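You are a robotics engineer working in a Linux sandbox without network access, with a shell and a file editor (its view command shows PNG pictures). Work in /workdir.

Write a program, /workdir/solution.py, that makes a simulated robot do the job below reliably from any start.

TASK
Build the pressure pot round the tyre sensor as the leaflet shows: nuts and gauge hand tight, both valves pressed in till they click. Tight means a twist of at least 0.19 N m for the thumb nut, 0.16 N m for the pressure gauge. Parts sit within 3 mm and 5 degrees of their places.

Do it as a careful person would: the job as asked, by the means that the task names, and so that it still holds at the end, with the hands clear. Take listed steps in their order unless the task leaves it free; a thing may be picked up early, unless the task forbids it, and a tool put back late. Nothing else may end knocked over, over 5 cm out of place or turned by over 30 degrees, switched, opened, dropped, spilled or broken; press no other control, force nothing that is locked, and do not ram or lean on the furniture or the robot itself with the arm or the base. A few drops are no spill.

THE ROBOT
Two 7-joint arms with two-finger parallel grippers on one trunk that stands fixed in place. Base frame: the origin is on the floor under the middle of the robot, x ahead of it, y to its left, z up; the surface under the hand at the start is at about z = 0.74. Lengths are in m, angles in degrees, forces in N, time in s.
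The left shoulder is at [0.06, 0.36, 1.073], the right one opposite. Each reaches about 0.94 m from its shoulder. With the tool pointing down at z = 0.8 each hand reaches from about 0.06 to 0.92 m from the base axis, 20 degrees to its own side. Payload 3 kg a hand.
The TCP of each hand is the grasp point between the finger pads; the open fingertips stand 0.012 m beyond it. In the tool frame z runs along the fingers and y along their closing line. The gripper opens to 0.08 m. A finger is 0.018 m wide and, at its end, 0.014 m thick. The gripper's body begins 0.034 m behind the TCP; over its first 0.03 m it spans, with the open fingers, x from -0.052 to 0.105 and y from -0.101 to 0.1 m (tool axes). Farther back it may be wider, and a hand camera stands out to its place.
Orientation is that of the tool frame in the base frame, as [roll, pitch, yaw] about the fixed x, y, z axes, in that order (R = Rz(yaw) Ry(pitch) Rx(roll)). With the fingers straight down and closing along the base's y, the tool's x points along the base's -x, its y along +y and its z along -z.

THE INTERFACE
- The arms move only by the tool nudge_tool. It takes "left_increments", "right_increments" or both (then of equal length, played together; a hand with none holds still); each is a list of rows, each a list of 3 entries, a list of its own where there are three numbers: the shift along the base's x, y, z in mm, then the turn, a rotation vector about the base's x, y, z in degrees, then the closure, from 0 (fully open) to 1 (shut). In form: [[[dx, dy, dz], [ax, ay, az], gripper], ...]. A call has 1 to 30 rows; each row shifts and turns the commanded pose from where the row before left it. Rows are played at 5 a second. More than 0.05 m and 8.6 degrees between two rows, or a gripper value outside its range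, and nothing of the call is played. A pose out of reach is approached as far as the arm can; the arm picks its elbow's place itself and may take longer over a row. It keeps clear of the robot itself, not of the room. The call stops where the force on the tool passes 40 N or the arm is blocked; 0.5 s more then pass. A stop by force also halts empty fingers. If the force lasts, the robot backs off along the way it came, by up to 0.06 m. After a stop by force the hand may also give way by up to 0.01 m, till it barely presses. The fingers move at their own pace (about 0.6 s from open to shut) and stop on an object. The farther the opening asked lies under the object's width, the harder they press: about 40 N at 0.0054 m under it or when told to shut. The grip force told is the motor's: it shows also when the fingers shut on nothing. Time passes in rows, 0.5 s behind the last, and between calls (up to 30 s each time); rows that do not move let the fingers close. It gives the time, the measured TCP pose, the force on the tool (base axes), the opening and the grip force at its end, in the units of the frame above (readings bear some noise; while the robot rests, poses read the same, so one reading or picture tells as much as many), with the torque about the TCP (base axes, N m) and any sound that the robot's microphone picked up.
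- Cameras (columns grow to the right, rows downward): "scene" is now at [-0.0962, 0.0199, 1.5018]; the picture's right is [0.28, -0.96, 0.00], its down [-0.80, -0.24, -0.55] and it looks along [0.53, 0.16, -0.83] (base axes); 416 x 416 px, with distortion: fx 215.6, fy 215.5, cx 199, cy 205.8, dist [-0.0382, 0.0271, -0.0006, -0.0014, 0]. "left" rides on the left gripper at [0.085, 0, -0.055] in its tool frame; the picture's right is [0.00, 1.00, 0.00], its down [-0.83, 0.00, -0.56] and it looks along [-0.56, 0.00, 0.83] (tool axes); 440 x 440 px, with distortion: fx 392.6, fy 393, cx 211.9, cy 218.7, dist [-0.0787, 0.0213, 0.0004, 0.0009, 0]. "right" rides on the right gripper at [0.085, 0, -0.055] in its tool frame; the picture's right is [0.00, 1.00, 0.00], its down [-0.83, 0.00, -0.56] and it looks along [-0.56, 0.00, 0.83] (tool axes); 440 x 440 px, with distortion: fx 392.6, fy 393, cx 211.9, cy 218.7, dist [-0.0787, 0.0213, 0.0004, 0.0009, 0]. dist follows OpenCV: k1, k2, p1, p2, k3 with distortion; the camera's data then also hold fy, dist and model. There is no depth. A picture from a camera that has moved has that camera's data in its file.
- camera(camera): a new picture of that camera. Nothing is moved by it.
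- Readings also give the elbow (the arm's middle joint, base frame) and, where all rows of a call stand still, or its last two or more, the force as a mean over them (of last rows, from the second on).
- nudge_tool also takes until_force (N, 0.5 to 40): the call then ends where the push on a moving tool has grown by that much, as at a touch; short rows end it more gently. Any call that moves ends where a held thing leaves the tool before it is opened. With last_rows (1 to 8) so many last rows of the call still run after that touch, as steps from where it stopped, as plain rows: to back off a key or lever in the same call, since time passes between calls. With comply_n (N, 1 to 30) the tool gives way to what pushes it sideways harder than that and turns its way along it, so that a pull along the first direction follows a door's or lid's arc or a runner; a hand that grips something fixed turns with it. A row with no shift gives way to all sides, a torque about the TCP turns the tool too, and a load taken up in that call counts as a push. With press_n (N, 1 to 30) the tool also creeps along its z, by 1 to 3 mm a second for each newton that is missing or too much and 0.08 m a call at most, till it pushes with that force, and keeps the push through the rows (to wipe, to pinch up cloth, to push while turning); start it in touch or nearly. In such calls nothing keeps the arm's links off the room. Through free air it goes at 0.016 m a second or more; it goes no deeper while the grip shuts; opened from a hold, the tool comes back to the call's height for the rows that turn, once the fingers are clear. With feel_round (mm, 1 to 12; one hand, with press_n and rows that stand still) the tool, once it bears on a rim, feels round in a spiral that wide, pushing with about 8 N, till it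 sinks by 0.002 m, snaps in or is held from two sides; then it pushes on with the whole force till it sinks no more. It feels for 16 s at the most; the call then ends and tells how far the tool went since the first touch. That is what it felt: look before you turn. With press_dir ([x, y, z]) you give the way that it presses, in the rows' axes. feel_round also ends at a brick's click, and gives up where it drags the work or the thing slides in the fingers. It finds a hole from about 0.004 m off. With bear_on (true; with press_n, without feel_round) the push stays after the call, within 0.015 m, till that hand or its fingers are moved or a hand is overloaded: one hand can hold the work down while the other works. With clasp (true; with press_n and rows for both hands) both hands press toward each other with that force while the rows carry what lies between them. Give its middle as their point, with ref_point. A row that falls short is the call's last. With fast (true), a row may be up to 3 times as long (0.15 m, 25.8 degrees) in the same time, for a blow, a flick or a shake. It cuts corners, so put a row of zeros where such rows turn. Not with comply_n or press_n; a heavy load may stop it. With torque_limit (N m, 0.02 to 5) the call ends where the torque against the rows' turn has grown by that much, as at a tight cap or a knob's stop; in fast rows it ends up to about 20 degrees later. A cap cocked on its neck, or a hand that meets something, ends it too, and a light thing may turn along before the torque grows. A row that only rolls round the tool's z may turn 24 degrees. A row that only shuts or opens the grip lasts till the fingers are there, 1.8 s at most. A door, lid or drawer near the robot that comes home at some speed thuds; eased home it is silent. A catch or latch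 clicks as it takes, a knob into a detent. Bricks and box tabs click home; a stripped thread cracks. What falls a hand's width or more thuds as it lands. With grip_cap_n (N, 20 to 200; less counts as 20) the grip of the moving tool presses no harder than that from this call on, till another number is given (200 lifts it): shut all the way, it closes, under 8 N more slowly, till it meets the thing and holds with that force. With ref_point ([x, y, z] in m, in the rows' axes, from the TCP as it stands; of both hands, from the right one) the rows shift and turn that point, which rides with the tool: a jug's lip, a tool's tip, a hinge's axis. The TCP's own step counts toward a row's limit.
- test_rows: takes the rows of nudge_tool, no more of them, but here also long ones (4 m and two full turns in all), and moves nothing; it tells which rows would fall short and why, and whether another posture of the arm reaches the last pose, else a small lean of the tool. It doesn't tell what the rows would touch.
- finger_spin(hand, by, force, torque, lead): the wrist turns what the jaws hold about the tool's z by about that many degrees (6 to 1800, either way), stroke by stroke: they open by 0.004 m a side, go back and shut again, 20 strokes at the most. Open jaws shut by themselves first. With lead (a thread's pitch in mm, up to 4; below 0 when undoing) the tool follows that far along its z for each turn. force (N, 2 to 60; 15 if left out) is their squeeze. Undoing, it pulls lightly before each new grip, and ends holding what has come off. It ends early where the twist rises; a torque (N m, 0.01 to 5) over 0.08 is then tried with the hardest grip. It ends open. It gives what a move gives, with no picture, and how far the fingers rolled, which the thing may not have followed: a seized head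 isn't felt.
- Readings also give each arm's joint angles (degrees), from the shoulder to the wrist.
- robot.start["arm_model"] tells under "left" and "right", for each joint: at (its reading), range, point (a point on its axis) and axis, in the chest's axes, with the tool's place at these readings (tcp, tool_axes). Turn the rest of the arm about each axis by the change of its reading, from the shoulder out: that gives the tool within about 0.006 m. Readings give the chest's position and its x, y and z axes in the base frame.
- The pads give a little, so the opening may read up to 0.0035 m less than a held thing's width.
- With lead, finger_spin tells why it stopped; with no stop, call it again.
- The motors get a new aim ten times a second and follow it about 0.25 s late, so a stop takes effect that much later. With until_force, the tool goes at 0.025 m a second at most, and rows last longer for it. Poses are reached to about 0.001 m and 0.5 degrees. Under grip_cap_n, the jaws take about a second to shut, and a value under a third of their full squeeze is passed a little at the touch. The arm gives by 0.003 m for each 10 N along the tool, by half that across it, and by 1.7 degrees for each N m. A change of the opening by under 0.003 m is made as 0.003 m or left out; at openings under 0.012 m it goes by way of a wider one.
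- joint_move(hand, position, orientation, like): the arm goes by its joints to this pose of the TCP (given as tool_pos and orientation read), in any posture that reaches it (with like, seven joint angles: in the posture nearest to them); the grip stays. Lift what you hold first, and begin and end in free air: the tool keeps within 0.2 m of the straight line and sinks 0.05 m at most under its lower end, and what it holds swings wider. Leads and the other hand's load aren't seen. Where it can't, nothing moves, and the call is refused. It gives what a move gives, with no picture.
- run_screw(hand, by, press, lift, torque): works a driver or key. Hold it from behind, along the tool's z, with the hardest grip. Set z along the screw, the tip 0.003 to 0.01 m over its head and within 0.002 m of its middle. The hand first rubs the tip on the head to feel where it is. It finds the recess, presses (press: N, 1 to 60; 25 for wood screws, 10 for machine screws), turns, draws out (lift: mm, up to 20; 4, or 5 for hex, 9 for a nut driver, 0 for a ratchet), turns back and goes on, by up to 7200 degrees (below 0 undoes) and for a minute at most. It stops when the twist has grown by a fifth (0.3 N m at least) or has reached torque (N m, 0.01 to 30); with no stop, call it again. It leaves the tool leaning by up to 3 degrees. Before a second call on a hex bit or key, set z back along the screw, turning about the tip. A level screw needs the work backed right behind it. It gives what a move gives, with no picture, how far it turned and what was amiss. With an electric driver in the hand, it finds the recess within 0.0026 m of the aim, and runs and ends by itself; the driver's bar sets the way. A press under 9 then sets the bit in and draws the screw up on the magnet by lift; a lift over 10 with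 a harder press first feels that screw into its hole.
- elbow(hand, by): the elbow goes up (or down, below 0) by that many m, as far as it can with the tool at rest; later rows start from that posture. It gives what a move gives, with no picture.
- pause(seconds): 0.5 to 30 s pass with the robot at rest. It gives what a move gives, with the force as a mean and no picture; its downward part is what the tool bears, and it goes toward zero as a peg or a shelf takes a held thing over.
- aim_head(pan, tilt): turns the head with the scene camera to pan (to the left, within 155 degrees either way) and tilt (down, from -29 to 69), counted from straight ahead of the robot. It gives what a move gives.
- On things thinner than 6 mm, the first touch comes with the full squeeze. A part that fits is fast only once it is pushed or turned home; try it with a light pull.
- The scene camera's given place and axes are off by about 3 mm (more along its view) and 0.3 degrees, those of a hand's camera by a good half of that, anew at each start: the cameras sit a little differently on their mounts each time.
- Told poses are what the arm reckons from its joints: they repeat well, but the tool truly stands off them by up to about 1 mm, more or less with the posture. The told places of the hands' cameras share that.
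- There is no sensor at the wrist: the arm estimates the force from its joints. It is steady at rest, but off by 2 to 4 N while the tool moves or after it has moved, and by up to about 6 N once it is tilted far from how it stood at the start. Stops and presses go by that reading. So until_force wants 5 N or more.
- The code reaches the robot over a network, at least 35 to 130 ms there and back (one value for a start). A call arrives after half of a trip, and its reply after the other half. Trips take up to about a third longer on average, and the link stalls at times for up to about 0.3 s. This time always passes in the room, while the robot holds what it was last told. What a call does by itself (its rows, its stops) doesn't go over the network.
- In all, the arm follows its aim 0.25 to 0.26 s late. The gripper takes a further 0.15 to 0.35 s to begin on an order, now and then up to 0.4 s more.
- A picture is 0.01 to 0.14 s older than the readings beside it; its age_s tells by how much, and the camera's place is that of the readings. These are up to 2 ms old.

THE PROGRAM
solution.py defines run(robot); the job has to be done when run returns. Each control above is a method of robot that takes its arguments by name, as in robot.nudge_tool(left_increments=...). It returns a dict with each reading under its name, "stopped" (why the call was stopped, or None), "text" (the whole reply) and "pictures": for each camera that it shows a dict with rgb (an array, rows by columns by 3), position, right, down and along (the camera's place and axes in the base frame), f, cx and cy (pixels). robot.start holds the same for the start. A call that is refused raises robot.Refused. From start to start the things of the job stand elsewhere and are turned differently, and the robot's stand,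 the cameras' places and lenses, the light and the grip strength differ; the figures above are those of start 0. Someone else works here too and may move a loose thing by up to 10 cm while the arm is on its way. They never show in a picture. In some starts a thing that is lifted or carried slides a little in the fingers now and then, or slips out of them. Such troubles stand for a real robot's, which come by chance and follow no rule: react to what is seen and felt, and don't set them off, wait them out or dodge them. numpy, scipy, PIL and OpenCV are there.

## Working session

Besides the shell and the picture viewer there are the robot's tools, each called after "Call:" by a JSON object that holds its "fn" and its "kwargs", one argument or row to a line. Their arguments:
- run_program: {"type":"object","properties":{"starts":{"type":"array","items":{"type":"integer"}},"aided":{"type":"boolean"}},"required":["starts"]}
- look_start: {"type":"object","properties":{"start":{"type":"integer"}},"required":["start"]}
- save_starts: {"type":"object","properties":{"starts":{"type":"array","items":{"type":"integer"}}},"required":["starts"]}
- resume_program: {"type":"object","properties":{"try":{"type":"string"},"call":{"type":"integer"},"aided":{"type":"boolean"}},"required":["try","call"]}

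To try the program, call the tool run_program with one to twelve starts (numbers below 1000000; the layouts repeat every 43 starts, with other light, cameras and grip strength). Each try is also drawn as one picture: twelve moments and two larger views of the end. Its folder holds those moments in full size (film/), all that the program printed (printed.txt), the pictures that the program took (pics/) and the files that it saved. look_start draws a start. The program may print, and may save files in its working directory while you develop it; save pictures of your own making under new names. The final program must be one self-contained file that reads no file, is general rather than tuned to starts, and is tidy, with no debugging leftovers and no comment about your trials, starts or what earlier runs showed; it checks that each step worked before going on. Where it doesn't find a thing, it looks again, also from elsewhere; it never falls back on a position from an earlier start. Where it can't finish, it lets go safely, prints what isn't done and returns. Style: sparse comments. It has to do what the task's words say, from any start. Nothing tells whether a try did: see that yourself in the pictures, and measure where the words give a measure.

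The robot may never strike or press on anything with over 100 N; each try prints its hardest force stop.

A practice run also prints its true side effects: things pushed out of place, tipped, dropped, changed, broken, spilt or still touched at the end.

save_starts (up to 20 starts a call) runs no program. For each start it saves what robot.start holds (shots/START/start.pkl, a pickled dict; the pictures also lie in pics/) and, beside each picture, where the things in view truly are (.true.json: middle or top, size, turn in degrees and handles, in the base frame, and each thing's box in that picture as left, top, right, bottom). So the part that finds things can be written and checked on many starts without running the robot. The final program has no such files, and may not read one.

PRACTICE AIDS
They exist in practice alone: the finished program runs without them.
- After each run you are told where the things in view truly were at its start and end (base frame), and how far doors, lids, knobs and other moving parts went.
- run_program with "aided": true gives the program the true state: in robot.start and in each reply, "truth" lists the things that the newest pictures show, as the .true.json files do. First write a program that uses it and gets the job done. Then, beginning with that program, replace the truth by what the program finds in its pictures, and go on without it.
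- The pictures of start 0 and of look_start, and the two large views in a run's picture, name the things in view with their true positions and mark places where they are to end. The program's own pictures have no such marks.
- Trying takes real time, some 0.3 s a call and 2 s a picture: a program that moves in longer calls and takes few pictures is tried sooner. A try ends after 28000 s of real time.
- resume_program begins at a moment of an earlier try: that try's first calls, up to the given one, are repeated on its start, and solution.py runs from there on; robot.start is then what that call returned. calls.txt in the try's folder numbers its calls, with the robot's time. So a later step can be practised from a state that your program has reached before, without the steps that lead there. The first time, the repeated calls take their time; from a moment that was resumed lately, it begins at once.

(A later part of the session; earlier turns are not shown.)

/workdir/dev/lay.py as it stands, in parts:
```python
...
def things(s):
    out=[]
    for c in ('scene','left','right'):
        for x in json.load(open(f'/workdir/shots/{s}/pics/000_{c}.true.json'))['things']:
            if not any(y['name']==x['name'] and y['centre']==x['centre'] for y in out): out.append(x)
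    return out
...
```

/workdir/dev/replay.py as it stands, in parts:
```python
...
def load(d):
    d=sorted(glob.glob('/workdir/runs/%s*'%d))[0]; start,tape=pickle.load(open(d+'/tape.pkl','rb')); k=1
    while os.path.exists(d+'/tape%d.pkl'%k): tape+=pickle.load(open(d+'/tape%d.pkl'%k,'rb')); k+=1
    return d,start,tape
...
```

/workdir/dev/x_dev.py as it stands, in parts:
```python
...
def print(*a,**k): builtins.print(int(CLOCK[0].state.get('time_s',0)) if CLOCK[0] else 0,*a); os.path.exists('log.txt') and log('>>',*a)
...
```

```bash
cd /workdir; cat src/c_vision.py; sed -n 1,241p src/a_geom.py | grep -n "^def \|^class \|    def " ; ls runs | tail -30
```

```text
class View:
    """A picture with its camera; a hand's view also knows where the tool and the fingers were."""

    def __init__(self, picture, arm=None):
        u, _, vt = np.linalg.svd(np.array([picture["right"], picture["down"], picture["along"]], float).T)
        self.told = pose(1000 * np.array(picture["position"], float), u @ vt)
        self.camera = self.told
        self.focal = np.array([picture["f"], picture.get("fy", picture["f"])], float)
        self.centre = np.array([picture["cx"], picture["cy"]], float)
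        self.dist = np.array(picture.get("dist", np.zeros(5)), float)
        self.rgb = np.asarray(picture["rgb"], np.float32)
        self.size = np.array(self.rgb.shape[1::-1])
        self.arm, self.covers, self.shades = arm, [], None
        if arm:
            self.tool, self.opening = self.told @ inv(MOUNT), arm.opening
            self.camera, self.covers = self.tool @ arm.mount, [(fingers(self.opening), self.tool)]
        r, g, b = cv2.split(cv2.GaussianBlur(self.rgb, (0, 0), 0.7) / np.median(self.rgb, axis=(0, 1)).clip(1)
                            * np.median(self.rgb[..., 1]))
        tones = cv2.merge([(r + g + b) / 3, 1.5 * (r - g), 1.5 * (b - g)])
        self.slopes = [cv2.Scharr(tones, cv2.CV_32F, k, 1 - k) / 32 for k in (1, 0)]
        self.light = cv2.GaussianBlur(tones[..., 0], (0, 0), 2)
        self.grain = float(np.median(np.linalg.norm(self.slopes[0], axis=-1)))

    @property
    def eye(self):
        return self.camera[:3, 3]

    def from_tool(self):
        """The same view with the tool's frame for the world."""
        view = copy.copy(self)
        view.camera, view.covers = self.arm.mount, [(fingers(self.opening), np.eye(4))]
        return view

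    def project(self, P):
        q = (np.asarray(P, float) - self.eye) @ self.camera[:3, :3]
        depth = np.maximum(q[..., 2], 1.0)
        x, y = np.clip(q[..., 0] / depth, -2, 2), np.clip(q[..., 1] / depth, -2, 2)
        k1, k2, p1, p2, k3 = self.dist
        r = x * x + y * y
        return self.centre + self.focal * np.stack(
            [x * k + 2 * p1 * x * y + p2 * (r + 2 * x * x), y * k + p1 * (r + 2 * y * y) + 2 * p2 * x * y], -1)

    def rays(self, uv):
        K = np.array([[self.focal[0], 0, self.centre[0]], [0, self.focal[1], self.centre[1]], [0, 0, 1]])
        xy = cv2.undistortPoints(np.asarray(uv, float).reshape(-1, 1, 2), K, self.dist)[:, 0]
        return unit(np.c_[xy, np.ones(len(xy))] @ self.camera[:3, :3].T)

    def on_level(self, uv, z):
        d = self.rays(uv)
        return self.eye + d * ((z - self.eye[2]) / np.minimum(d[:, 2], -1e-3))[:, None]

    def inside(self, uv, margin=3):
        return ((uv > margin) & (uv < self.size - 1 - margin)).all(-1)

    def edge_strength(self, uv, normal):
        """Contrast across the given normals at these pixels, against the picture's grain."""
        u, v = (np.ascontiguousarray(uv[..., k], np.float32) for k in (0, 1))
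        gx, gy = (cv2.remap(s, u, v, cv2.INTER_CUBIC) for s in self.slopes)
        nx, ny = normal[..., 0, None], normal[..., 1, None]
        across = np.linalg.norm(gx * nx + gy * ny, axis=-1)
        along = np.linalg.norm(gy * nx - gx * ny, axis=-1)
        return np.maximum(across - 0.7 * along, 0)


class Trace:
    """The visible edges of a posed shape in one view, and the picture's edges along their normals."""

    def __init__(self, view, shape, T, reach, covers=(), spacing=3.0):
        step = spacing * np.linalg.norm(T[:3, 3] - view.eye) / view.focal[0]
        P, D = [], []
        for piece in shape:
            at = T @ piece.at
            p, d = piece.lines(apply(inv(at), view.eye), step)
            P.append(apply(at, p))
            D.append(d @ at[:3, :3].T)
        P, D = np.vstack(P), np.vstack(D)
        keep = view.inside(view.project(P))
        P, D = P[keep], D[keep]
        keep = ~(hidden(P, view.eye, [(shape, T), *covers], -0.15) | hidden(P, view.eye, view.covers, 0.7))
        P, D = P[keep], D[keep]
        uv = view.project(P)
        jac = np.stack([(view.project(P + 0.1 * e) - uv) / 0.1 for e in (X, Y, Z)], -1)
        tangent = unit(np.einsum("nij,nj->ni", jac, D))
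        self.view, self.P, self.uv = view, P, uv
        self.normal = np.c_[-tangent[:, 1], tangent[:, 0]]
        self.pull = np.einsum("ni,nij->nj", self.normal, jac)
        self.light = view.light[uv[:, 1].astype(int), uv[:, 0].astype(int)]
        self.offsets = np.arange(-reach, reach + 0.1, 0.5)
        if not len(P):
            self.profile = np.zeros((0, len(self.offsets)))
            return
        at = uv[:, None] + self.normal[:, None] * self.offsets[:, None]
        normal = np.broadcast_to(self.normal[:, None], at.shape)
        self.profile = sum(view.edge_strength(at + k * tangent[:, None], normal) for k in (-1, 0, 1)) / 3

    def peaks(self):
        e = self.profile
        left, mid, right = e[:, :-2], e[:, 1:-1], e[:, 2:]
        top = (mid >= left) & (mid > right)
        place = self.offsets[1:-1] + 0.25 * np.clip((left - right) / np.minimum(left - 2 * mid + right, -1e-9), -1, 1)
        soft = 2 * self.view.grain + 0.015 * self.light[:, None]
        return place, top * mid ** 2 / (mid ** 2 + soft ** 2)

    def match(self, shift, width):
        """For each edge point, the likely offset of its edge in the picture and how sure that is."""
        place, weight = self.peaks()
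        w = weight * np.exp(-0.5 * ((place - shift[:, None]) / width) ** 2)
        total = w.sum(1)
        return (w * place).sum(1) / (total + 1e-9), total / (total + 0.25)

    def support(self, width):
        place, weight = self.peaks()
        return (weight * np.exp(-0.5 * (place / width) ** 2)).max(1, initial=0)

    def about(self, centre):
        return np.c_[self.pull, np.radians(np.cross(self.P - centre, self.pull))]


def moved(T, x):
    return pose(T[:3, 3] + x[:3], turn(x[3:]) @ T[:3, :3])


def fit(views, shape, T, spread, widths=(3.0, 1.5, 0.8), covers=(), spacing=3.0):
    """Pull a shape onto the edges in the views. spread: how far each shift and turn may be off."""
    prior = np.diag(1 / np.square(np.asarray(spread, float) + 1e-4))
    start = T
    for width in widths:
        traces = [Trace(v, shape, T, 2.5 * width + 2, covers, spacing) for v in views]
        jac = [t.about(T[:3, 3]) for t in traces]
        off = np.r_[T[:3, 3] - start[:3, 3], rotvec(T[:3, :3] @ start[:3, :3].T)]
        x = np.zeros(6)
        for _ in range(4):
            H, g = prior.copy(), -prior @ off
            for t, J in zip(traces, jac):
                target, sure = t.match(J @ x, width)
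                Jw = J.T * sure / (2 * width) ** 2
                H += Jw @ J
                g += Jw @ target
            x = np.linalg.solve(H, g)
        T = moved(T, x)
    return T, support(views, shape, T, covers, spacing)


def support(views, shape, T, covers=(), spacing=3.0, width=0.8):
    """The share of the shape's visible edges that the views bear out."""
    s = np.concatenate([Trace(v, shape, T, 2 * width + 1.5, covers, spacing).support(width) for v in views])
    return float(s.sum() / (len(s) + 3))


def find_mount(view):
    """Where the camera really sits on its hand, from the outline of the open finger pads."""
    bare = copy.copy(view)
    bare.camera, bare.covers = MOUNT, []
    T, share = max((fit([bare], pad_outlines(view.opening), pose(depth * MOUNT[:3, 2]), [2, 2, 2, 0.1, 0.1, 0.1],
                        (8, 5, 3, 1.5, 0.8, 0.8), spacing=2) for depth in (0, -4, 4)), key=lambda found: found[1])
    return inv(T) @ MOUNT, share
17:def unit(v):
22:def turn(axis, angle=1.0):
26:def rotvec(R):
30:def pose(p=(0, 0, 0), R=np.eye(3)):
36:def flat(x, y, z, yaw=0.0):
40:def inv(T):
44:def apply(T, P):
48:def shifted(T, d):
52:def yaw_of(v):
56:def heading(yaw):
60:def wrap(a, period=360.0):
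64:def angle(a, b):
68:def swing(a, b):
76:def gap(a, b):
80:class Round:
83:    def __init__(self, r, z0, z1, bore=0.0, at=None, rims="tb", wall=True, holes="tb", arcs=None, colour="grey"):
93:    def lines(self, eye, step):
111:    def hides(self, P, eye, margin):
121:    def distance(self, P):
127:    def shell(self, step):
137:class Block:
142:    def __init__(self, xs, ys, zs, corner=0.0, at=None, rims="tb", colour="grey"):
149:    def outline(self, step):
164:    def lines(self, eye, step):
171:    def hides(self, P, eye, margin):
179:    def distance(self, P):
185:    def shell(self, step):
191:class Wire:
196:    def __init__(self, points):
199:    def lines(self, eye, step):
208:def hidden(P, eye, bodies, margin):
219:def distance(P, bodies):
228:def piece_shell(piece, step):
232:def shell(shape, step):
236:def placed(shape, T):
033_start48
033_start52
034_start87
034_start88
034_start91
034_start95
035_start1
035_start3
035_start91
035_start95
037_start24
037_start3
037_start31
037_start6
038_start10
038_start13
038_start25
038_start3
038_start30
038_start31
038_start4
038_start7
039_start18
039_start31
039_start37
039_start38
040_start16
040_start22
040_start37
040_start41
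```

```bash
cd /workdir; cat dev/off.py dev/tp.py dev/tr.py dev/pv.py dev/sub.py; grep -l "has been moved" runs/*/printed.txt runs/*/log.txt 2>/dev/null; grep -n "STEP 1[0-9]\|TROUBLE\|>>" runs/040_start41/log.txt | tail -22; ls runs/040_start41 | head -30
```

```text
"offline job from a kept state, with the current sources"
from replay import *
import glob
def job(run,name,cls='Builder'):
    g={}; src='\n\n'.join(open(f).read() for f in sorted(glob.glob('/workdir/src/*.py'))+['/workdir/dev/x_dev.py']); exec(compile(src,'src','exec'),g)
    d,start,tape=load(run)
    class R: pass
    r=R(); r.start=dict(start); r.start.setdefault('time_s',0)
    if 'chest position' not in r.start: r.start.update([x for n,k,x in tape if isinstance(x,dict) and 'time_s' in x][0])
    return g,g['restore'](r,g[cls],d+'/'+name+'.pkl')
def views(g,j,run,*ts):
    "the hand views of a run nearest to these times"
    d,start,tape=load(run); st=start; out=[]
    for n,a,r in tape:
        if isinstance(r,str): continue
        if 'time_s' in r: st=r
        if n=='camera' and a['camera']!='scene': out.append((st,a['camera'],r['pictures'][a['camera']]))
    if not ts: return [o[0]['time_s'] for o in out]
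    V=[]
    for t in ts:
        st,h,p=min(out,key=lambda o:abs(o[0]['time_s']-t)); j.link.state=st; V.append(g['View'](p,j.arms[h=='left']))
    return V
"tp.py RUN t0 t1: the calls between two times"
import sys
from replay import *
d,start,tape=load(sys.argv[1]); t=0
K=('time_s','left_','right_','left j','right j','chest','head pan')
for n,k,r in tape:
    if isinstance(r,str): print(t,n,'REFUSED',r[:200]); continue
    t=r.get('time_s',t)
    if float(sys.argv[2])<=t<=float(sys.argv[3]):
        h='left' if 'left_increments' in k or k.get('hand')=='left' or k.get('camera')=='left' else 'right'; rows=k.get(h+'_increments')
        o={a:b for a,b in k.items() if 'incr' not in a}
        if n=='camera': print(t,n,h); continue
        print(t,n[:6],h[0],rows and (len(rows),np.round(np.sum([x[0] for x in rows],0),1).tolist(),np.round(np.sum([x[1] for x in rows],0)).tolist(),round(80-80*rows[-1][2],1)),o or '',np.round(np.array(r[h+'_tool_pos'])*1e3,1).tolist(),'F',r[h+'_force'],'Tz',r[h+'_torque'][2],'w',round(r[h+'_grip_width']*1e3,1),r[h+'_grasp_force'],' | '.join(l[:260] for l in r['text'].split('\n') if not l.startswith(K) and not l.startswith('stops so')))
"truth of things of a kind over time: tr.py RUN name t0 t1"
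import sys
from replay import *
d,start,tape=load(sys.argv[1]); last=None; t=0
for n,a,r in tape:
    if not isinstance(r,dict): continue
    t=r.get('time_s',t); T=r.get('truth'); T=T.get('things',T) if isinstance(T,dict) else T
    if T and float(sys.argv[3])<=t<=float(sys.argv[4]):
        now=[(x['centre'],x['tilt'],x['yaw']) for x in T if sys.argv[2] in x['name']]
        if now!=last: print(t,n,now)
        last=now
"pv.py RUN t...: the hand pictures taken at these times -> v/m.jpg"
import sys,cv2
from replay import *
def pics(run):
    d,start,tape=load(run); t=start.get('time_s',0); out=[]
    for n,k,r in tape:
        if isinstance(r,str): continue
        t=r.get('time_s',t)
        if n=='camera': out.append((t,np.asarray(r['pictures'][k['camera']]['rgb'],np.uint8)))
    return out
if __name__=='__main__':
    P=pics(sys.argv[1]); L=[]; n=len(sys.argv)-2; c=1 if n==1 else 2 if n<=4 else 3; s={1:1100,2:720,3:500}[c]
    for a in sys.argv[2:]:
        t,im=min(P,key=lambda p:abs(p[0]-float(a))); im=cv2.resize(im[...,::-1],(s,s),interpolation=cv2.INTER_CUBIC); im=np.clip((im/255.)**.75*255,0,255).astype(np.uint8); cv2.putText(im,str(t),(5,18),0,.6,(0,255,255),2); L.append(im)
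    while len(L)%c: L.append(L[0]*0)
    cv2.imwrite('/workdir/v/m.jpg',np.vstack([np.hstack(L[k:k+c]) for k in range(0,len(L),c)]))
def sub(p,a,b):
    p='/workdir/src/'+p if '/' not in p else p
    s=open(p).read(); assert s.count(a)==1,(p,s.count(a),a); open(p,'w').write(s.replace(a,b))
def meth(p,name,new,indent='    '):
    "replace a def (up to the next def/class of the same or lower indent) by new text"
    import re
    p='/workdir/src/'+p; L=open(p).read().split('\n')
    i=[k for k,l in enumerate(L) if l.startswith(indent+'def '+name+'(')]; assert len(i)==1,(name,i); i=i[0]; k=i+1
    while k<len(L) and (not L[k].strip() or L[k].startswith(indent+' ')): k+=1
    while not L[k-1].strip(): k-=1
    L[i:k]=new.strip('\n').split('\n') if new.strip() else []
    open(p,'w').write('\n'.join(L))
runs/028_start1/printed.txt
runs/029_start1/printed.txt
runs/031_start1/printed.txt
runs/032_start45/printed.txt
runs/034_start88/printed.txt
runs/038_start4/printed.txt
runs/038_start4/log.txt
167: 776 STEP 10 nut
185: 832 STEP 11 nut
209:1029 STEP 12 nut
226:1082 STEP 13 gauge
240:1122 >> gauge: the gauge does not take to its thread
241:1122 TROUBLE start_thread < screw_on < see_through
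243:1130 >> gauge: the gauge slipped out of the fingers
244:1130 TROUBLE check_hold < play < follow < travel < look
246:1219 >> gauge: the gauge is nowhere to be seen
247:1219 TROUBLE find_again < recover < see_through
250:1319 >> gauge: the base is nowhere to be seen
251:1319 TROUBLE find_again < measure < check_base < recover < see_through
257:1415 >> gauge: the base is nowhere to be seen
258:1415 TROUBLE find_again < measure < check_base < recover < see_through
262:1515 >> gauge: the base is nowhere to be seen
263:1515 TROUBLE find_again < measure < check_base < recover < see_through
267:1616 >> gauge: the base is nowhere to be seen
268:1616 TROUBLE find_again < measure < check_base < recover < see_through
272:1712 >> gauge: the base is nowhere to be seen
273:1712 TROUBLE find_again < measure < check_base < recover < see_through
274:1712 >> Stopped: the gauge could not be fitted.
275:1717 >> Not done: gauge.
00_88.jpg
00_89.jpg
00_lean.jpg
01_234.jpg
01_235.jpg
01_lean.jpg
02_321.jpg
02_323.jpg
02_in.jpg
03_374.jpg
03_375.jpg
03_383.jpg
03_in.jpg
04_423.jpg
04_425.jpg
04_434.jpg
04_in.jpg
05_522.jpg
05_523.jpg
05_529.jpg
05_in.jpg
06_613.jpg
06_615.jpg
06_617.jpg
06_in.jpg
07_657.jpg
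07_659.jpg
07_in.jpg
08_716.jpg
08_718.jpg
```

```bash
cd /workdir; grep -n "has been moved" runs/*/printed.txt; cd dev; python3 tp.py 040_start41 1112 1131 | cut -c1-260; cd ..; sed -n 200,226p runs/040_start41/log.txt | cut -c1-200
```

```text
runs/028_start1/printed.txt:60:CRASH Trouble('the base has been moved') survey_grip:1547 < bring:1536 < fit_on_rods:1680 < build:1703 < run:1761 < run:1750
runs/029_start1/printed.txt:6:CRASH Trouble('the base has been moved') survey_grip:1551 < bring:1538 < fit_on_rods:1684 < build:1712 < run:1770 < run:1759
runs/031_start1/printed.txt:55:the washer has been moved
runs/032_start45/printed.txt:61:the tube has been moved
runs/032_start45/printed.txt:96:the washer has been moved
runs/032_start45/printed.txt:98:the washer has been moved
runs/032_start45/printed.txt:99:the washer has been moved
runs/032_start45/printed.txt:100:the washer has been moved
runs/032_start45/printed.txt:101:the washer has been moved
runs/032_start45/printed.txt:102:the washer has been moved
runs/032_start45/printed.txt:104:the washer has been moved
runs/032_start45/printed.txt:105:the washer has been moved
runs/032_start45/printed.txt:109:the washer has been moved
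runs/032_start45/printed.txt:110:the washer has been moved
runs/032_start45/printed.txt:111:the washer has been moved
runs/032_start45/printed.txt:112:the washer has been moved
runs/032_start45/printed.txt:113:the washer has been moved
runs/032_start45/printed.txt:115:the washer has been moved
runs/032_start45/printed.txt:116:the washer has been moved
runs/032_start45/printed.txt:117:the washer has been moved
runs/032_start45/printed.txt:121:the washer has been moved
runs/032_start45/printed.txt:122:the washer has been moved
runs/032_start45/printed.txt:123:the washer has been moved
runs/032_start45/printed.txt:124:the washer has been moved
runs/032_start45/printed.txt:125:the washer has been moved
runs/032_start45/printed.txt:126:the washer has been moved
runs/032_start45/printed.txt:128:the washer has been moved
runs/034_start88/printed.txt:123:the washer has been moved
runs/034_start88/printed.txt:126:the washer has been moved
runs/038_start4/printed.txt:1:411 the sensor has been moved
1113.2 nudge_ r (1, [-0.1, 0.0, 0.4], [0.0, -0.0, 0.0], 0.0)  [667.2, 38.8, 898.1] F [-0.4, -2.8, -0.9] Tz 0.12 w 48.6 30.8 
1115.2 nudge_ r (7, [0.0, 0.0, -10.2], [-0.0, -0.0, -0.0], 0.0) {'until_force': 7} [667.2, 39.0, 889.0] F [-0.8, -2.8, 2.4] Tz 0.12 w 48.6 30.8 
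1116.5 nudge_ r (3, [0.0, 0.0, 0.0], [0.0, 1.0, -63.0], 0.0) {'press_n': 5} [667.3, 39.0, 889.1] F [-1.1, -1.7, 3.8] Tz 0.12 w 48.6 31.0 
1117.9 nudge_ r (3, [0.0, 0.0, 0.0], [0.0, 1.0, -63.0], 0.0) {'press_n': 5} [667.6, 39.3, 888.9] F [-3.3, -0.8, 4.0] Tz 0.11 w 48.6 31.2 
1119.3 nudge_ r (3, [0.0, 0.0, 0.0], [1.0, 1.0, -63.0], 0.0) {'press_n': 5} [667.9, 38.4, 889.7] F [-1.8, -2.2, 4.5] Tz 0.05 w 48.6 30.1 
1120.6 nudge_ r (3, [0.0, 0.0, 0.0], [1.0, 1.0, -63.0], 0.0) {'press_n': 5} [666.6, 37.9, 889.8] F [-3.4, -1.2, 6.1] Tz 0.09 w 48.6 30.9 
1122.2 nudge_ r (5, [0.0, 0.0, 6.0], [0.0, -0.0, -0.0], 0.0) {'until_force': 6} [666.6, 37.8, 891.6] F [-0.6, -2.7, -3.9] Tz -0.1 w 48.6 31.0 
1123.6 nudge_ r (4, [0.0, 0.0, 29.9], [0.0, -0.0, -0.0], 0.0)  [667.2, 38.3, 923.3] F [0.0, -2.2, -20.3] Tz -0.09 w 48.6 30.7 
1125.5 nudge_ r (5, [20.6, -32.1, 12.8], [27.0, 20.0, -7.0], 0.0)  [688.8, 5.3, 935.4] F [1.3, -2.1, -20.7] Tz 0.17 w 48.6 30.4 
1125.5 camera right
1128.0 nudge_ r (7, [-78.8, 67.9, -10.5], [-29.0, -28.0, 28.0], 0.0)  [609.5, 74.3, 926.3] F [0.4, -2.4, -20.0] Tz -0.03 w 48.3 29.7 
1128.0 camera right
1130.5 nudge_ r (7, [78.8, -67.9, 10.5], [29.0, 28.0, -28.0], 0.0)  [651.6, 37.4, 932.9] F [0.1, -2.2, -0.2] Tz 0.07 w 0.0 24.5 stopped in row 4 (right hand): the held thing left the tool; the commanded pose is now the measured one
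1006 lower True [-0.4, -0.0, 13.0] [-0.6, -2.3, 0.5]
1009 feel the right tool went since the first touch: [-0.0022, -0.0008, -0.0076] | stopped in row 1 (right hand): it sank and bears again, or is held from two sides; the commanded pose is now the meas
1011 roll [1.4, -0.4, 5.4] [-0.7, -1.1, 3.7] 24.7
1012 roll [0.8, -0.7, 5.5] [1.5, -0.1, 3.4] 24.7
1013 roll [0.8, -0.2, 5.4] [1.2, -0.8, 4.8] 24.7
1015 roll [1.2, 0.0, 5.4] [0.7, -1.6, 3.8] 25.1
1017 pull 5.4 5.4 [-0.4, -2.4, 0.4]
1029 base 0.57 [-1.5, 0.3, -0.6, 0.1, 0.1, 0.2]
1029 inspect 0.51 [0.8, -0.8, 2.5, -2.4, -1.9, 0.0] TRUE d=[0.1, 0.0, -0.5] tilt 0/3 yaw 79.0 z 0.856
1029 STEP 12 nut
1036 measure nut 0.79 0.49 [575.2, -316.8, 750.2, 0.6, -2.1, 0.1]
1036 versus TRUE d=[1.0, 0.2, -0.7] tilt 0/2 yaw 96.0 z 0.758
1042 confirm 0.72 0.0 0.46
1053 fetched right 1.1 open 23.6 [0.0, 0.0, 17.0, 0.0, 180.0, 0.0]
1059 grip 0.43 [-0.3, -0.0, -1.0, -0.1, 0.6, 0.0] 23.6
1059 base 0.46 [0.9, -0.6, 0.7, -0.0, -0.1, -0.2]
1060 grip 0.45 [0.3, 0.0, -0.3, 0.1, 0.3, -0.0] 23.6
1060 base 0.52 [-0.0, -0.1, -0.6, -0.0, -0.0, -0.1]
1065 lower True [0.6, -0.2, 6.2] [0.1, -3.0, 0.9]
1066 roll [0.5, -0.2, 6.0] [-5.1, -4.8, 3.0] 23.6
1067 roll [0.5, -0.3, 5.9] [-3.7, -1.9, 5.1] 23.6
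1069 roll [0.5, -0.6, 5.8] [-2.1, -3.2, 5.6] 23.6
1070 roll [0.3, -0.9, 5.7] [-3.0, -3.9, 4.5] 23.6
1071 pull 5.7 5.7 [-2.2, -3.0, 1.1]
1082 base 0.53 [-1.1, 0.9, 0.0, -0.0, 0.1, 0.1]
1082 inspect 0.53 [0.1, -0.6, 2.2, -3.2, 0.3, 0.0] TRUE d=[0.5, -0.2, -0.8] tilt 0/3 yaw 13.0 z 0.856
1082 STEP 13 gauge
```

```bash
cd /workdir; grep -n "STEP\|>>" runs/040_start37/log.txt | cut -c1-220; ls runs/040_start37/*.pkl
```

```text
4:  51 STEP 0 safety valve
22: 142 STEP 1 filler valve
46: 293 STEP 2 sensor
50: 307 >> sensor: the right hand did not get there: None
59: 350 >> sensor: the right hand did not get there: None
63: 352 >> sensor: the right hand did not get there: None
67: 354 >> sensor: the right hand did not get there: None
71: 356 >> sensor: the right hand did not get there: None
75: 358 >> sensor: the right hand did not get there: None
84: 413 >> sensor: the sensor slipped out of the fingers
101: 480 STEP 3 seal
116: 541 STEP 4 tube
131: 597 STEP 5 seal
146: 644 STEP 6 lid
158: 706 STEP 7 washer
170: 759 STEP 8 washer
175: 787 >> washer: the washer slipped out of the fingers
177: 871 >> washer: the washer is nowhere to be seen
181: 969 >> washer: the washer is nowhere to be seen
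186:1072 >> washer: the washer is nowhere to be seen
192:1190 >> washer: the washer is nowhere to be seen
197:1296 >> washer: the washer is nowhere to be seen
201:1401 >> washer: the washer is nowhere to be seen
207:1509 >> washer: the washer is nowhere to be seen
209:1509 >> Stopped: the washer could not be fitted.
210:1512 >> Not done: washer, washer, nut, nut, nut, gauge.
runs/040_start37/k00_step.pkl
runs/040_start37/k01_step.pkl
runs/040_start37/k02_step.pkl
runs/040_start37/k03_step.pkl
runs/040_start37/k04_step.pkl
runs/040_start37/k05_step.pkl
runs/040_start37/k06_step.pkl
runs/040_start37/k07_step.pkl
runs/040_start37/k08_step.pkl
runs/040_start37/tape.pkl
runs/040_start37/tape1.pkl
runs/040_start37/tape2.pkl
```

```bash
cd /workdir; for f in runs/03[4-9]*/log.txt runs/040*/log.txt; do awk -v f=$f '$2=="measure"{n=$0; sub(/\[.*/,"",n); c=split(n,a," "); if (a[c]<0.43 || a[c-1]<0.45) print f, $0}' $f; done | cut -c1-170 | head -50; ls runs/040_start41 | grep -v "jpg\|pkl"; head -c 1500 runs/040_start41/calls.txt
```

```text
runs/037_start31/log.txt  215 measure safety valve 0.45 0.19 [342.0, 129.2, 768.2, -3.1, -120.4, -3.7]
runs/037_start31/log.txt  380 measure safety valve 0.18 0.37 [375.0, 140.7, 773.8, -19.4, -3.9, 151.9]
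runs/037_start31/log.txt  483 measure safety valve 0.35 0.49 [372.7, 139.9, 773.6, -13.7, -1.1, 152.1]
runs/037_start31/log.txt  584 measure safety valve 0.35 0.43 [373.1, 139.5, 773.6, -14.3, -0.8, 152.0]
runs/039_start37/log.txt  143 measure safety valve 0.0 0.36 [443.3, 93.3, 766.0, -0.5, -6.4, -89.9]
runs/040_start16/log.txt 1060 measure base 0.24 0.07 [526.6, 128.2, 751.0, 0.3, 0.2, -120.4]
runs/040_start16/log.txt 1152 measure base 0.44 0.42 [499.9, 149.1, 750.5, 0.1, -0.3, 44.0]
runs/040_start16/log.txt 1245 measure base 0.44 0.42 [499.6, 149.1, 750.6, 0.1, -0.2, 44.0]
runs/040_start16/log.txt 1316 measure base 0.44 0.42 [499.8, 149.0, 750.8, 0.1, -0.2, 44.0]
runs/040_start16/log.txt 1390 measure gauge 0.16 0.11 [494.8, 154.8, 845.5, -2.4, 0.1, 0.1]
runs/040_start16/log.txt 1491 measure gauge 0.2 0.14 [494.9, 154.2, 846.2, -0.6, 2.7, 0.0]
runs/040_start16/log.txt 1590 measure gauge 0.02 0.13 [441.4, 181.8, 751.8, -2.1, -2.2, 0.0]
runs/040_start16/log.txt 1690 measure gauge 0.02 0.15 [440.6, 182.3, 753.5, 0.1, -2.3, 0.1]
runs/040_start16/log.txt 1788 measure gauge 0.02 0.14 [441.0, 182.0, 753.3, -1.5, -2.4, 0.1]
runs/040_start22/log.txt 1146 measure base 0.36 0.45 [546.6, 142.6, 750.7, 0.2, 0.0, 36.8]
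runs/040_start22/log.txt 1250 measure base 0.36 0.45 [546.7, 142.4, 750.9, 0.1, -0.1, 36.8]
runs/040_start22/log.txt 1352 measure base 0.36 0.45 [546.7, 142.6, 750.5, 0.2, 0.0, 36.8]
runs/040_start22/log.txt 1459 measure base 0.36 0.44 [546.6, 142.5, 750.5, 0.1, -0.0, 36.8]
runs/040_start22/log.txt 1567 measure base 0.36 0.45 [546.7, 142.7, 750.9, 0.2, 0.1, 36.8]
runs/040_start37/log.txt  887 measure washer 0.0 0.02 [488.0, 162.2, 840.3, -0.0, -0.0, -0.0]
runs/040_start37/log.txt  986 measure washer 0.0 0.01 [488.1, 162.2, 840.1, 0.1, -0.1, -0.0]
runs/040_start37/log.txt 1089 measure washer 0.0 0.03 [487.0, 173.1, 841.0, -0.0, 0.0, 0.0]
runs/040_start37/log.txt 1101 measure washer 0.31 0.25 [367.6, 125.4, 752.2, 0.2, 0.1, -0.0]
runs/040_start37/log.txt 1213 measure washer 0.15 0.21 [366.2, 119.4, 751.6, -0.1, -0.1, -0.0]
runs/040_start37/log.txt 1322 measure washer 0.13 0.2 [366.7, 118.9, 753.0, 0.0, 0.1, 0.0]
runs/040_start37/log.txt 1424 measure washer 0.15 0.31 [368.1, 110.3, 748.2, -0.1, 0.3, -0.0]
runs/040_start41/log.txt  840 measure nut 0.69 0.42 [528.6, -51.9, 749.9, -5.2, -2.4, 0.0]
runs/040_start41/log.txt  858 measure nut 0.69 0.41 [529.4, -51.4, 749.6, -4.4, -6.5, 0.2]
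runs/040_start41/log.txt  900 measure nut 0.7 0.42 [527.7, -50.5, 750.6, 1.4, 0.2, -0.2]
runs/040_start41/log.txt 1233 measure base 0.32 0.48 [642.7, 54.8, 751.6, -0.4, -0.3, 12.8]
runs/040_start41/log.txt 1332 measure base 0.33 0.45 [641.6, 54.8, 750.0, 0.2, -0.2, 12.6]
runs/040_start41/log.txt 1431 measure base 0.32 0.46 [642.7, 54.5, 751.1, -0.2, -0.2, 12.7]
runs/040_start41/log.txt 1528 measure base 0.32 0.42 [641.1, 55.0, 749.2, 0.3, 0.1, 12.8]
runs/040_start41/log.txt 1628 measure base 0.33 0.43 [641.7, 54.6, 749.7, 0.6, -0.1, 12.6]
calls.txt
film
film.png
log.txt
pics
printed.txt
solution.py
1 2.2 s nudge_tool
2 4.8 s nudge_tool
3 5.9 s aim_head
4 6.0 s camera
5 8.7 s nudge_tool
6 8.8 s camera
7 11.2 s nudge_tool
8 11.3 s camera
9 13.2 s nudge_tool
10 13.2 s camera
11 15.5 s nudge_tool
12 15.6 s camera
13 18.6 s nudge_tool
14 21.4 s nudge_tool
15 21.5 s camera
16 23.8 s nudge_tool
17 23.8 s camera
18 25.7 s nudge_tool
19 25.8 s camera
20 27.6 s nudge_tool
21 27.7 s camera
22 46.3 s nudge_tool
23 46.3 s camera
24 48.5 s nudge_tool
25 48.5 s camera
26 60.3 s nudge_tool
27 60.4 s camera
28 63.6 s nudge_tool
29 63.7 s camera
30 69.1 s nudge_tool
31 69.2 s camera
32 70.8 s nudge_tool
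33 71.5 s nudge_tool
34 73.9 s nudge_tool
35 75.3 s nudge_tool
36 76.1 s nudge_tool
37 76.8 s nudge_tool
38 78.0 s nudge_tool
39 79.4 s nudge_tool
40 81.9 s nudge_tool
41 86.5 s joint_move
42 88.5 s nudge_tool
43 88.5 s camera
44 89.6 s nudge_tool
45 89.7 s camera
46 90.8 s nudge_tool
47 91.6 s nudge_tool
48 92.3 s nudge_tool
49 93.1 s nudge_tool
50 94.9 s nudge_tool
51 103.4 s nudge_tool
52 104.8 s nudge_tool
53 106.0 s nudge_tool
54 107.0 s nudge_tool
55 108.6 s nudge_tool
56 111.2 s nudge_tool
57 111.2 s camera
58 113.1 s nudge_tool
59 113.8 s nudge_tool
60 114.6 s nudge_tool
61 115.4 s nudge_tool
62 116.2 s nudge_tool
63 118.0 s nudge_tool
64 119.3 s nudge_tool
65 120.5 s nudge_tool
66 121.7 s nudge_tool
67 122.9 s nudge_tool
68 124.0 s nudge_tool
69 125.2 s nudge_tool
70 126.8 s nudge_tool
71 128.2 s nudge_tool
72 139.1 s nudge_tool
73 143.1 s nudge_tool
74 143.2 s camera
75 145.7 s 
```

```bash
cd /workdir/dev; cat > /tmp/mv.py <<'E'
# things whose truth jumps while not near a hand: the co-worker
import sys,glob,os
from replay import *
for run in sorted(glob.glob('/workdir/runs/03[5-9]*')+glob.glob('/workdir/runs/040*')):
    run=os.path.basename(run)
    try: d,start,tape=load(run)
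    except Exception as e: print(run,'noload'); continue
    last={}; t=0; st=start; near={}
    for n,a,r in tape:
        if not isinstance(r,dict): continue
        if 'time_s' in r: st=r; t=r['time_s']
        hands=[np.array(st[h+'_tool_pos']) for h in('left','right')] if 'left_tool_pos' in st else []
        for k,(c,tt) in last.items():
            if any(np.linalg.norm(h-c)<0.075 for h in hands): near[k]=True
        T=r.get('truth'); T=T.get('things',T) if isinstance(T,dict) else T
        for x in T or []:
            k=x['name']
            if k in('rubber seal','thick washer','thumb nut'): continue
            c=np.array(x['centre'])
            if k in last and np.linalg.norm(c-last[k][0])>0.012 and not near.get(k): print(run,t,k,last[k],c)
            if k not in last or np.linalg.norm(c-last[k][0])>0.012: near[k]=any(np.linalg.norm(h-c)<0.075 for h in hands)
            last[k]=(c,t)
E
PYTHONPATH=. timeout 500 python3 /tmp/mv.py 2>&1 | cut -c1-200 | head -50
```

```text
040_start16 1040.4 pot base (array([0.562, 0.14 , 0.833]), 1038.5) [0.592 0.123 0.84 ]
040_start16 1040.4 sealed tyre sensor (array([0.584, 0.14 , 0.819]), 1038.5) [0.614 0.129 0.827]
040_start16 1040.4 pot tube (array([0.572, 0.141, 0.829]), 1038.5) [0.602 0.126 0.836]
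040_start16 1040.4 filler valve (array([0.494, 0.195, 0.818]), 1038.5) [0.514 0.161 0.825]
040_start16 1040.4 safety valve (array([0.494, 0.085, 0.816]), 1038.5) [0.539 0.054 0.822]
040_start16 1043.2 pot base (array([0.594, 0.122, 0.84 ]), 1040.4) [0.492 0.142 0.804]
040_start16 1043.2 sealed tyre sensor (array([0.616, 0.128, 0.827]), 1040.4) [0.508 0.157 0.79 ]
040_start16 1043.2 pot tube (array([0.604, 0.125, 0.836]), 1040.4) [0.499 0.149 0.799]
040_start16 1043.2 filler valve (array([0.515, 0.16 , 0.824]), 1040.4) [0.405 0.133 0.793]
040_start16 1043.2 safety valve (array([0.541, 0.053, 0.822]), 1040.4) [0.481 0.054 0.788]
040_start22 1040.7 pot base (array([0.558, 0.139, 0.833]), 1038.1) [0.594 0.119 0.843]
040_start22 1040.7 sealed tyre sensor (array([0.58 , 0.139, 0.819]), 1038.1) [0.616 0.124 0.83 ]
040_start22 1040.7 pot tube (array([0.568, 0.139, 0.829]), 1038.1) [0.604 0.121 0.839]
040_start22 1040.7 filler valve (array([0.49 , 0.194, 0.819]), 1038.1) [0.515 0.154 0.823]
040_start22 1040.7 safety valve (array([0.489, 0.084, 0.817]), 1038.1) [0.542 0.048 0.825]
040_start22 1043.5 pot base (array([0.593, 0.118, 0.842]), 1040.7) [0.539 0.136 0.804]
040_start22 1043.5 sealed tyre sensor (array([0.616, 0.124, 0.83 ]), 1040.7) [0.557 0.15  0.79 ]
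040_start22 1043.5 pot tube (array([0.603, 0.121, 0.838]), 1040.7) [0.546 0.142 0.799]
040_start22 1043.5 filler valve (array([0.515, 0.154, 0.822]), 1040.7) [0.452 0.139 0.793]
040_start22 1043.5 safety valve (array([0.542, 0.047, 0.825]), 1040.7) [0.517 0.051 0.788]
040_start41 1125.5 pot base (array([0.66 , 0.04 , 0.832]), 1123.6) [0.679 0.009 0.843]
040_start41 1125.5 sealed tyre sensor (array([0.683, 0.04 , 0.819]), 1123.6) [0.701 0.006 0.829]
040_start41 1125.5 pot tube (array([0.668, 0.04 , 0.829]), 1123.6) [0.687 0.008 0.839]
040_start41 1125.5 filler valve (array([0.591, 0.095, 0.819]), 1123.6) [0.617 0.071 0.827]
040_start41 1128.0 pot base (array([0.678, 0.009, 0.843]), 1125.5) [0.602 0.072 0.827]
040_start41 1128.0 sealed tyre sensor (array([0.701, 0.006, 0.829]), 1125.5) [0.623 0.081 0.813]
040_start41 1128.0 pot tube (array([0.687, 0.008, 0.839]), 1125.5) [0.61  0.075 0.823]
040_start41 1128.0 filler valve (array([0.617, 0.071, 0.828]), 1125.5) [0.518 0.096 0.813]
040_start41 1128.0 safety valve (array([ 0.604, -0.038,  0.826]), 1125.5) [ 0.561 -0.005  0.809]
040_start41 1130.5 pot base (array([0.603, 0.072, 0.826]), 1128.0) [0.632 0.054 0.804]
040_start41 1130.5 sealed tyre sensor (array([0.624, 0.081, 0.813]), 1128.0) [0.654 0.058 0.79 ]
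040_start41 1130.5 pot tube (array([0.611, 0.075, 0.823]), 1128.0) [0.64  0.056 0.799]
040_start41 1130.5 filler valve (array([0.519, 0.096, 0.812]), 1128.0) [0.553 0.093 0.793]
040_start41 1130.5 safety valve (array([ 0.562, -0.005,  0.809]), 1128.0) [ 0.577 -0.015  0.788]
```

```bash
cd /workdir; grep -H "slipped out" runs/*/printed.txt | sed 's/printed.txt//' | cut -c1-140; sed -n 1,12p runs/038_start4/printed.txt; awk '$1>380 && $1<450' runs/038_start4/log.txt | cut -c1-160; cd dev; python3 - <<'E'
from lay import *
for s in (7,37,41):
    for t in things(s):
        if 'gauge' in t['name']: print(s,t)
E
```

```text
runs/030_start1/:CRASH Slipped('the tube slipped out of the fingers') play:876 < follow:885 < travel:1095 < bring:1539 < fit_ring:1674 < bui
runs/032_start48/:washer: the washer slipped out of the fingers
runs/034_start88/:filler valve: the filler valve slipped out of the fingers
runs/034_start88/:washer: the washer slipped out of the fingers
runs/035_start1/:seal: the seal slipped out of the fingers
runs/035_start1/:lid: the lid slipped out of the fingers
runs/035_start95/:tube: the tube slipped out of the fingers
runs/039_start31/:274 filler valve: the filler valve slipped out of the fingers
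runs/039_start31/:400 sensor: the sensor slipped out of the fingers
runs/039_start31/:721 washer: the washer slipped out of the fingers
runs/039_start31/:1056 nut: the nut slipped out of the fingers
runs/039_start37/:284 safety valve: the safety valve slipped out of the fingers
runs/039_start37/:442 filler valve: the filler valve slipped out of the fingers
runs/039_start37/:529 filler valve: the filler valve slipped out of the fingers
runs/039_start38/:93 safety valve: the safety valve slipped out of the fingers
runs/040_start16/:1043 gauge: the gauge slipped out of the fingers
runs/040_start22/:1043 gauge: the gauge slipped out of the fingers
runs/040_start37/:413 sensor: the sensor slipped out of the fingers
runs/040_start37/:787 washer: the washer slipped out of the fingers
runs/040_start41/:475 seal: the seal slipped out of the fingers
runs/040_start41/:574 lid: the lid slipped out of the fingers
runs/040_start41/:1130 gauge: the gauge slipped out of the fingers
411 the sensor has been moved
461 The pot is built.
 383 touch [0.8, -0.4, 7.0] [0.3, 0.0, 0.7]
 389 heard snap
 389 push 3 18.4 6 [0.1, -0.6, 1.7] [1.4, -0.3, 14.7]
 392 STEP 2 sensor
 396 elbow 69.7 [22.0, 48.0, 23.0, 83.0, -21.0, 54.0, -84.0] [28.0, 46.0, 16.0, 83.0, -14.0, 53.0, -87.0] [-0.0, -0.2, -0.6, 0.1, -0.1, 0.0]
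 406 measure sensor 0.71 0.75 [524.6, 239.6, 750.6, -0.1, 0.4, -66.8]
 406 versus TRUE d=[-7.3, 16.6, -1.0] tilt 0/0 yaw -157.0 z 0.764
 411 confirm 0.0 7.0 0.03
 411 >> the sensor has been moved
 419 short [3.4, 0.6, -0.8, 0.2, 0.1, -0.1] None
 420 measure sensor 0.81 0.76 [621.4, 244.2, 750.4, -0.6, -0.7, -64.9]
 420 versus TRUE d=[-8.6, 16.4, -1.2] tilt 0/0 yaw -155.0 z 0.764
 423 confirm 0.78 0.0 0.74
 431 fetched left 7.2 open 66.1 [6.0, 0.0, 19.0, 0.0, 180.0, 0.0]
 435 grip 0.79 [-1.0, 0.2, -0.1, 0.0, 0.6, -0.0] 66.1
 435 base 0.64 [-0.5, 0.6, 0.3, -0.0, 0.1, 0.1]
 436 grip 0.77 [-0.0, -0.1, -0.2, 0.1, 1.5, -0.2] 66.1
 436 base 0.61 [0.1, 0.2, 0.3, -0.0, 0.1, -0.1]
 440 lower False [-0.2, 0.1, 1.0] [-0.3, 0.7, -0.5]
7 {'name': 'pressure gauge', 'centre': [0.752, -0.298, 0.771], 'size': [0.05, 0.05, 0.04], 'yaw': 92.0, 'tilt': 0, 'foot_top_z': [0.751, 0.791], 'box': [229, 217, 238, 224]}
37 {'name': 'pressure gauge', 'centre': [0.546, -0.223, 0.771], 'size': [0.05, 0.05, 0.04], 'yaw': -12.0, 'tilt': 0, 'foot_top_z': [0.751, 0.791], 'box': [249, 202, 258, 212]}
41 {'name': 'pressure gauge', 'centre': [0.695, -0.335, 0.771], 'size': [0.05, 0.05, 0.04], 'yaw': -82.0, 'tilt': 0, 'foot_top_z': [0.751, 0.791], 'box': [253, 188, 263, 197]}
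```

```bash
cd /workdir/dev; cat > /tmp/sl.py <<'E'
import sys,glob,os
from replay import *
for run in sorted(glob.glob('/workdir/runs/03[2-9]*')+glob.glob('/workdir/runs/040*')):
    run=os.path.basename(run)
    if 'slipped' not in open('/workdir/runs/'+run+'/printed.txt').read(): continue
    try: d,start,tape=load(run)
    except Exception as e: print(run,'noload'); continue
    tg=0; prev=None; H=[]
    for i,(n,a,r) in enumerate(tape):
        if not isinstance(r,dict) or 'time_s' not in r: continue
        h='left' if 'left_increments' in a or a.get('hand')=='left' else 'right'
        if 'grip_cap_n' in a and a[h+'_increments'][0][2]==1: tg=r['time_s']; p0=np.array(r[h+'_tool_pos']); w=r[h+'_grip_width']; H=[]
        H.append((round(r['time_s']-tg,1),n[:1]))
        if 'left the tool' in (r['stopped'] or ''):
            print(run,r['time_s'],'w %.1f'%(w*1e3),'dt %.1f'%(r['time_s']-tg),'moved',np.round((np.array(r[h+'_tool_pos'])-p0)*1e3).tolist(),r['stopped'][:18],r.get('heard'),H[1:][-4:])
E
PYTHONPATH=. timeout 550 python3 /tmp/sl.py 2>&1 | cut -c1-220 | head -50
```

```text
Traceback (most recent call last):
  File "/tmp/sl.py", line 15, in <module>
    print(run,r['time_s'],'w %.1f'%(w*1e3),'dt %.1f'%(r['time_s']-tg),'moved',np.round((np.array(r[h+'_tool_pos'])-p0)*1e3).tolist(),r['stopped'][:18],r.get('heard'),H[1:][-4:])
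                                    ^
NameError: name 'w' is not defined
```

```bash
cd /workdir/dev; sed -i 's/tg=0; prev=None; H=\[\]/tg=0; prev=None; H=[]; w=0; p0=np.zeros(3)/; s/if .grip_cap_n. in a and a\[h+._increments.\]\[0\]\[2\]==1:/if n=="nudge_tool" and len(a[h+"_increments"])==1 and a[h+"_increments"][0][2]==1 and not np.any(np.abs(a[h+"_increments"][0][0])>1e-6) and "press_n" not in a:/' /tmp/sl.py; PYTHONPATH=. timeout 550 python3 /tmp/sl.py 2>&1 | cut -c1-220 | head -50
```

```text
032_start48 696.5 w 16.2 dt 1.6 moved [-0.0, -1.0, 30.0] stopped in row 4 ( None [(1.6, 'n')]
034_start88 218.0 w 46.9 dt 2.9 moved [17.0, 60.0, 21.0] stopped in row 6 ( None [(1.4, 'n'), (2.9, 'n')]
034_start88 788.8 w 16.1 dt 4.8 moved [-2.0, 176.0, 133.0] stopped in row 15  None [(1.4, 'n'), (4.8, 'n')]
035_start1 303.9 w 5.8 dt 3.0 moved [-1.0, -0.0, 117.0] stopped in row 4 ( None [(1.4, 'n'), (3.0, 'n')]
035_start1 489.9 w 31.8 dt 3.2 moved [-30.0, 78.0, 126.0] stopped in row 6 ( thud [(1.4, 'n'), (3.2, 'n')]
035_start95 476.9 w 6.5 dt 3.5 moved [-21.0, -27.0, 145.0] stopped in row 6 ( thud [(1.4, 'n'), (3.5, 'n')]
039_start31 274.9 w 47.0 dt 6.1 moved [-185.0, 257.0, 64.0] stopped in row 20  thud [(1.4, 'n'), (6.1, 'n')]
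039_start31 400.0 w 66.1 dt 5.5 moved [-68.0, -207.0, 68.0] stopped in row 16  None [(1.4, 'n'), (5.5, 'n')]
039_start31 721.6 w 16.9 dt 3.4 moved [-32.0, 77.0, 133.0] stopped in row 7 ( thud [(1.3, 'n'), (3.4, 'n')]
039_start31 1056.5 w 24.8 dt 4.0 moved [19.0, 49.0, 132.0] stopped in row 10  thud [(1.3, 'n'), (4.0, 'n')]
039_start37 86.3 w 18.3 dt 5.8 moved [-5.0, 31.0, 269.0] stopped (left hand thud [(1.5, 'n'), (4.0, 'n'), (5.8, 'j')]
039_start37 284.5 w 18.5 dt 3.4 moved [0.0, -0.0, 200.0] stopped in row 6 ( thud [(1.5, 'n'), (3.4, 'n')]
039_start37 442.3 w 16.9 dt 1.6 moved [0.0, 0.0, 30.0] stopped in row 4 ( None [(1.6, 'n')]
039_start37 529.6 w 16.7 dt 3.2 moved [-17.0, 36.0, 92.0] stopped in row 5 ( None [(1.4, 'n'), (3.2, 'n')]
039_start38 93.6 w 18.5 dt 3.8 moved [-1.0, 1.0, 243.0] stopped in row 8 ( thud [(1.4, 'n'), (3.8, 'n')]
040_start16 1043.2 w 48.7 dt 29.4 moved [-163.0, 330.0, 133.0] stopped in row 7 ( None [(23.4, 'n'), (24.7, 'n'), (26.6, 'n'), (29.4, 'n')]
040_start22 1043.5 w 48.8 dt 31.4 moved [-152.0, 330.0, 136.0] stopped in row 7 ( None [(24.4, 'n'), (26.0, 'n'), (28.6, 'n'), (31.4, 'n')]
040_start37 413.1 w 66.0 dt 1.5 moved [-0.0, 0.0, 31.0] stopped in row 4 ( None [(1.5, 'n')]
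040_start37 787.2 w 16.1 dt 4.3 moved [3.0, 160.0, 135.0] stopped in row 9 ( None [(1.4, 'n'), (4.3, 'n')]
040_start41 475.8 w 6.1 dt 1.3 moved [0.0, -0.0, 30.0] stopped in row 4 ( None [(1.3, 'n')]
040_start41 574.4 w 31.5 dt 1.4 moved [-0.0, 0.0, 30.0] stopped in row 4 ( None [(1.4, 'n')]
040_start41 1130.5 w 48.6 dt 30.5 moved [-44.0, 373.0, 146.0] stopped in row 4 ( None [(23.6, 'n'), (25.5, 'n'), (28.0, 'n'), (30.5, 'n')]
```

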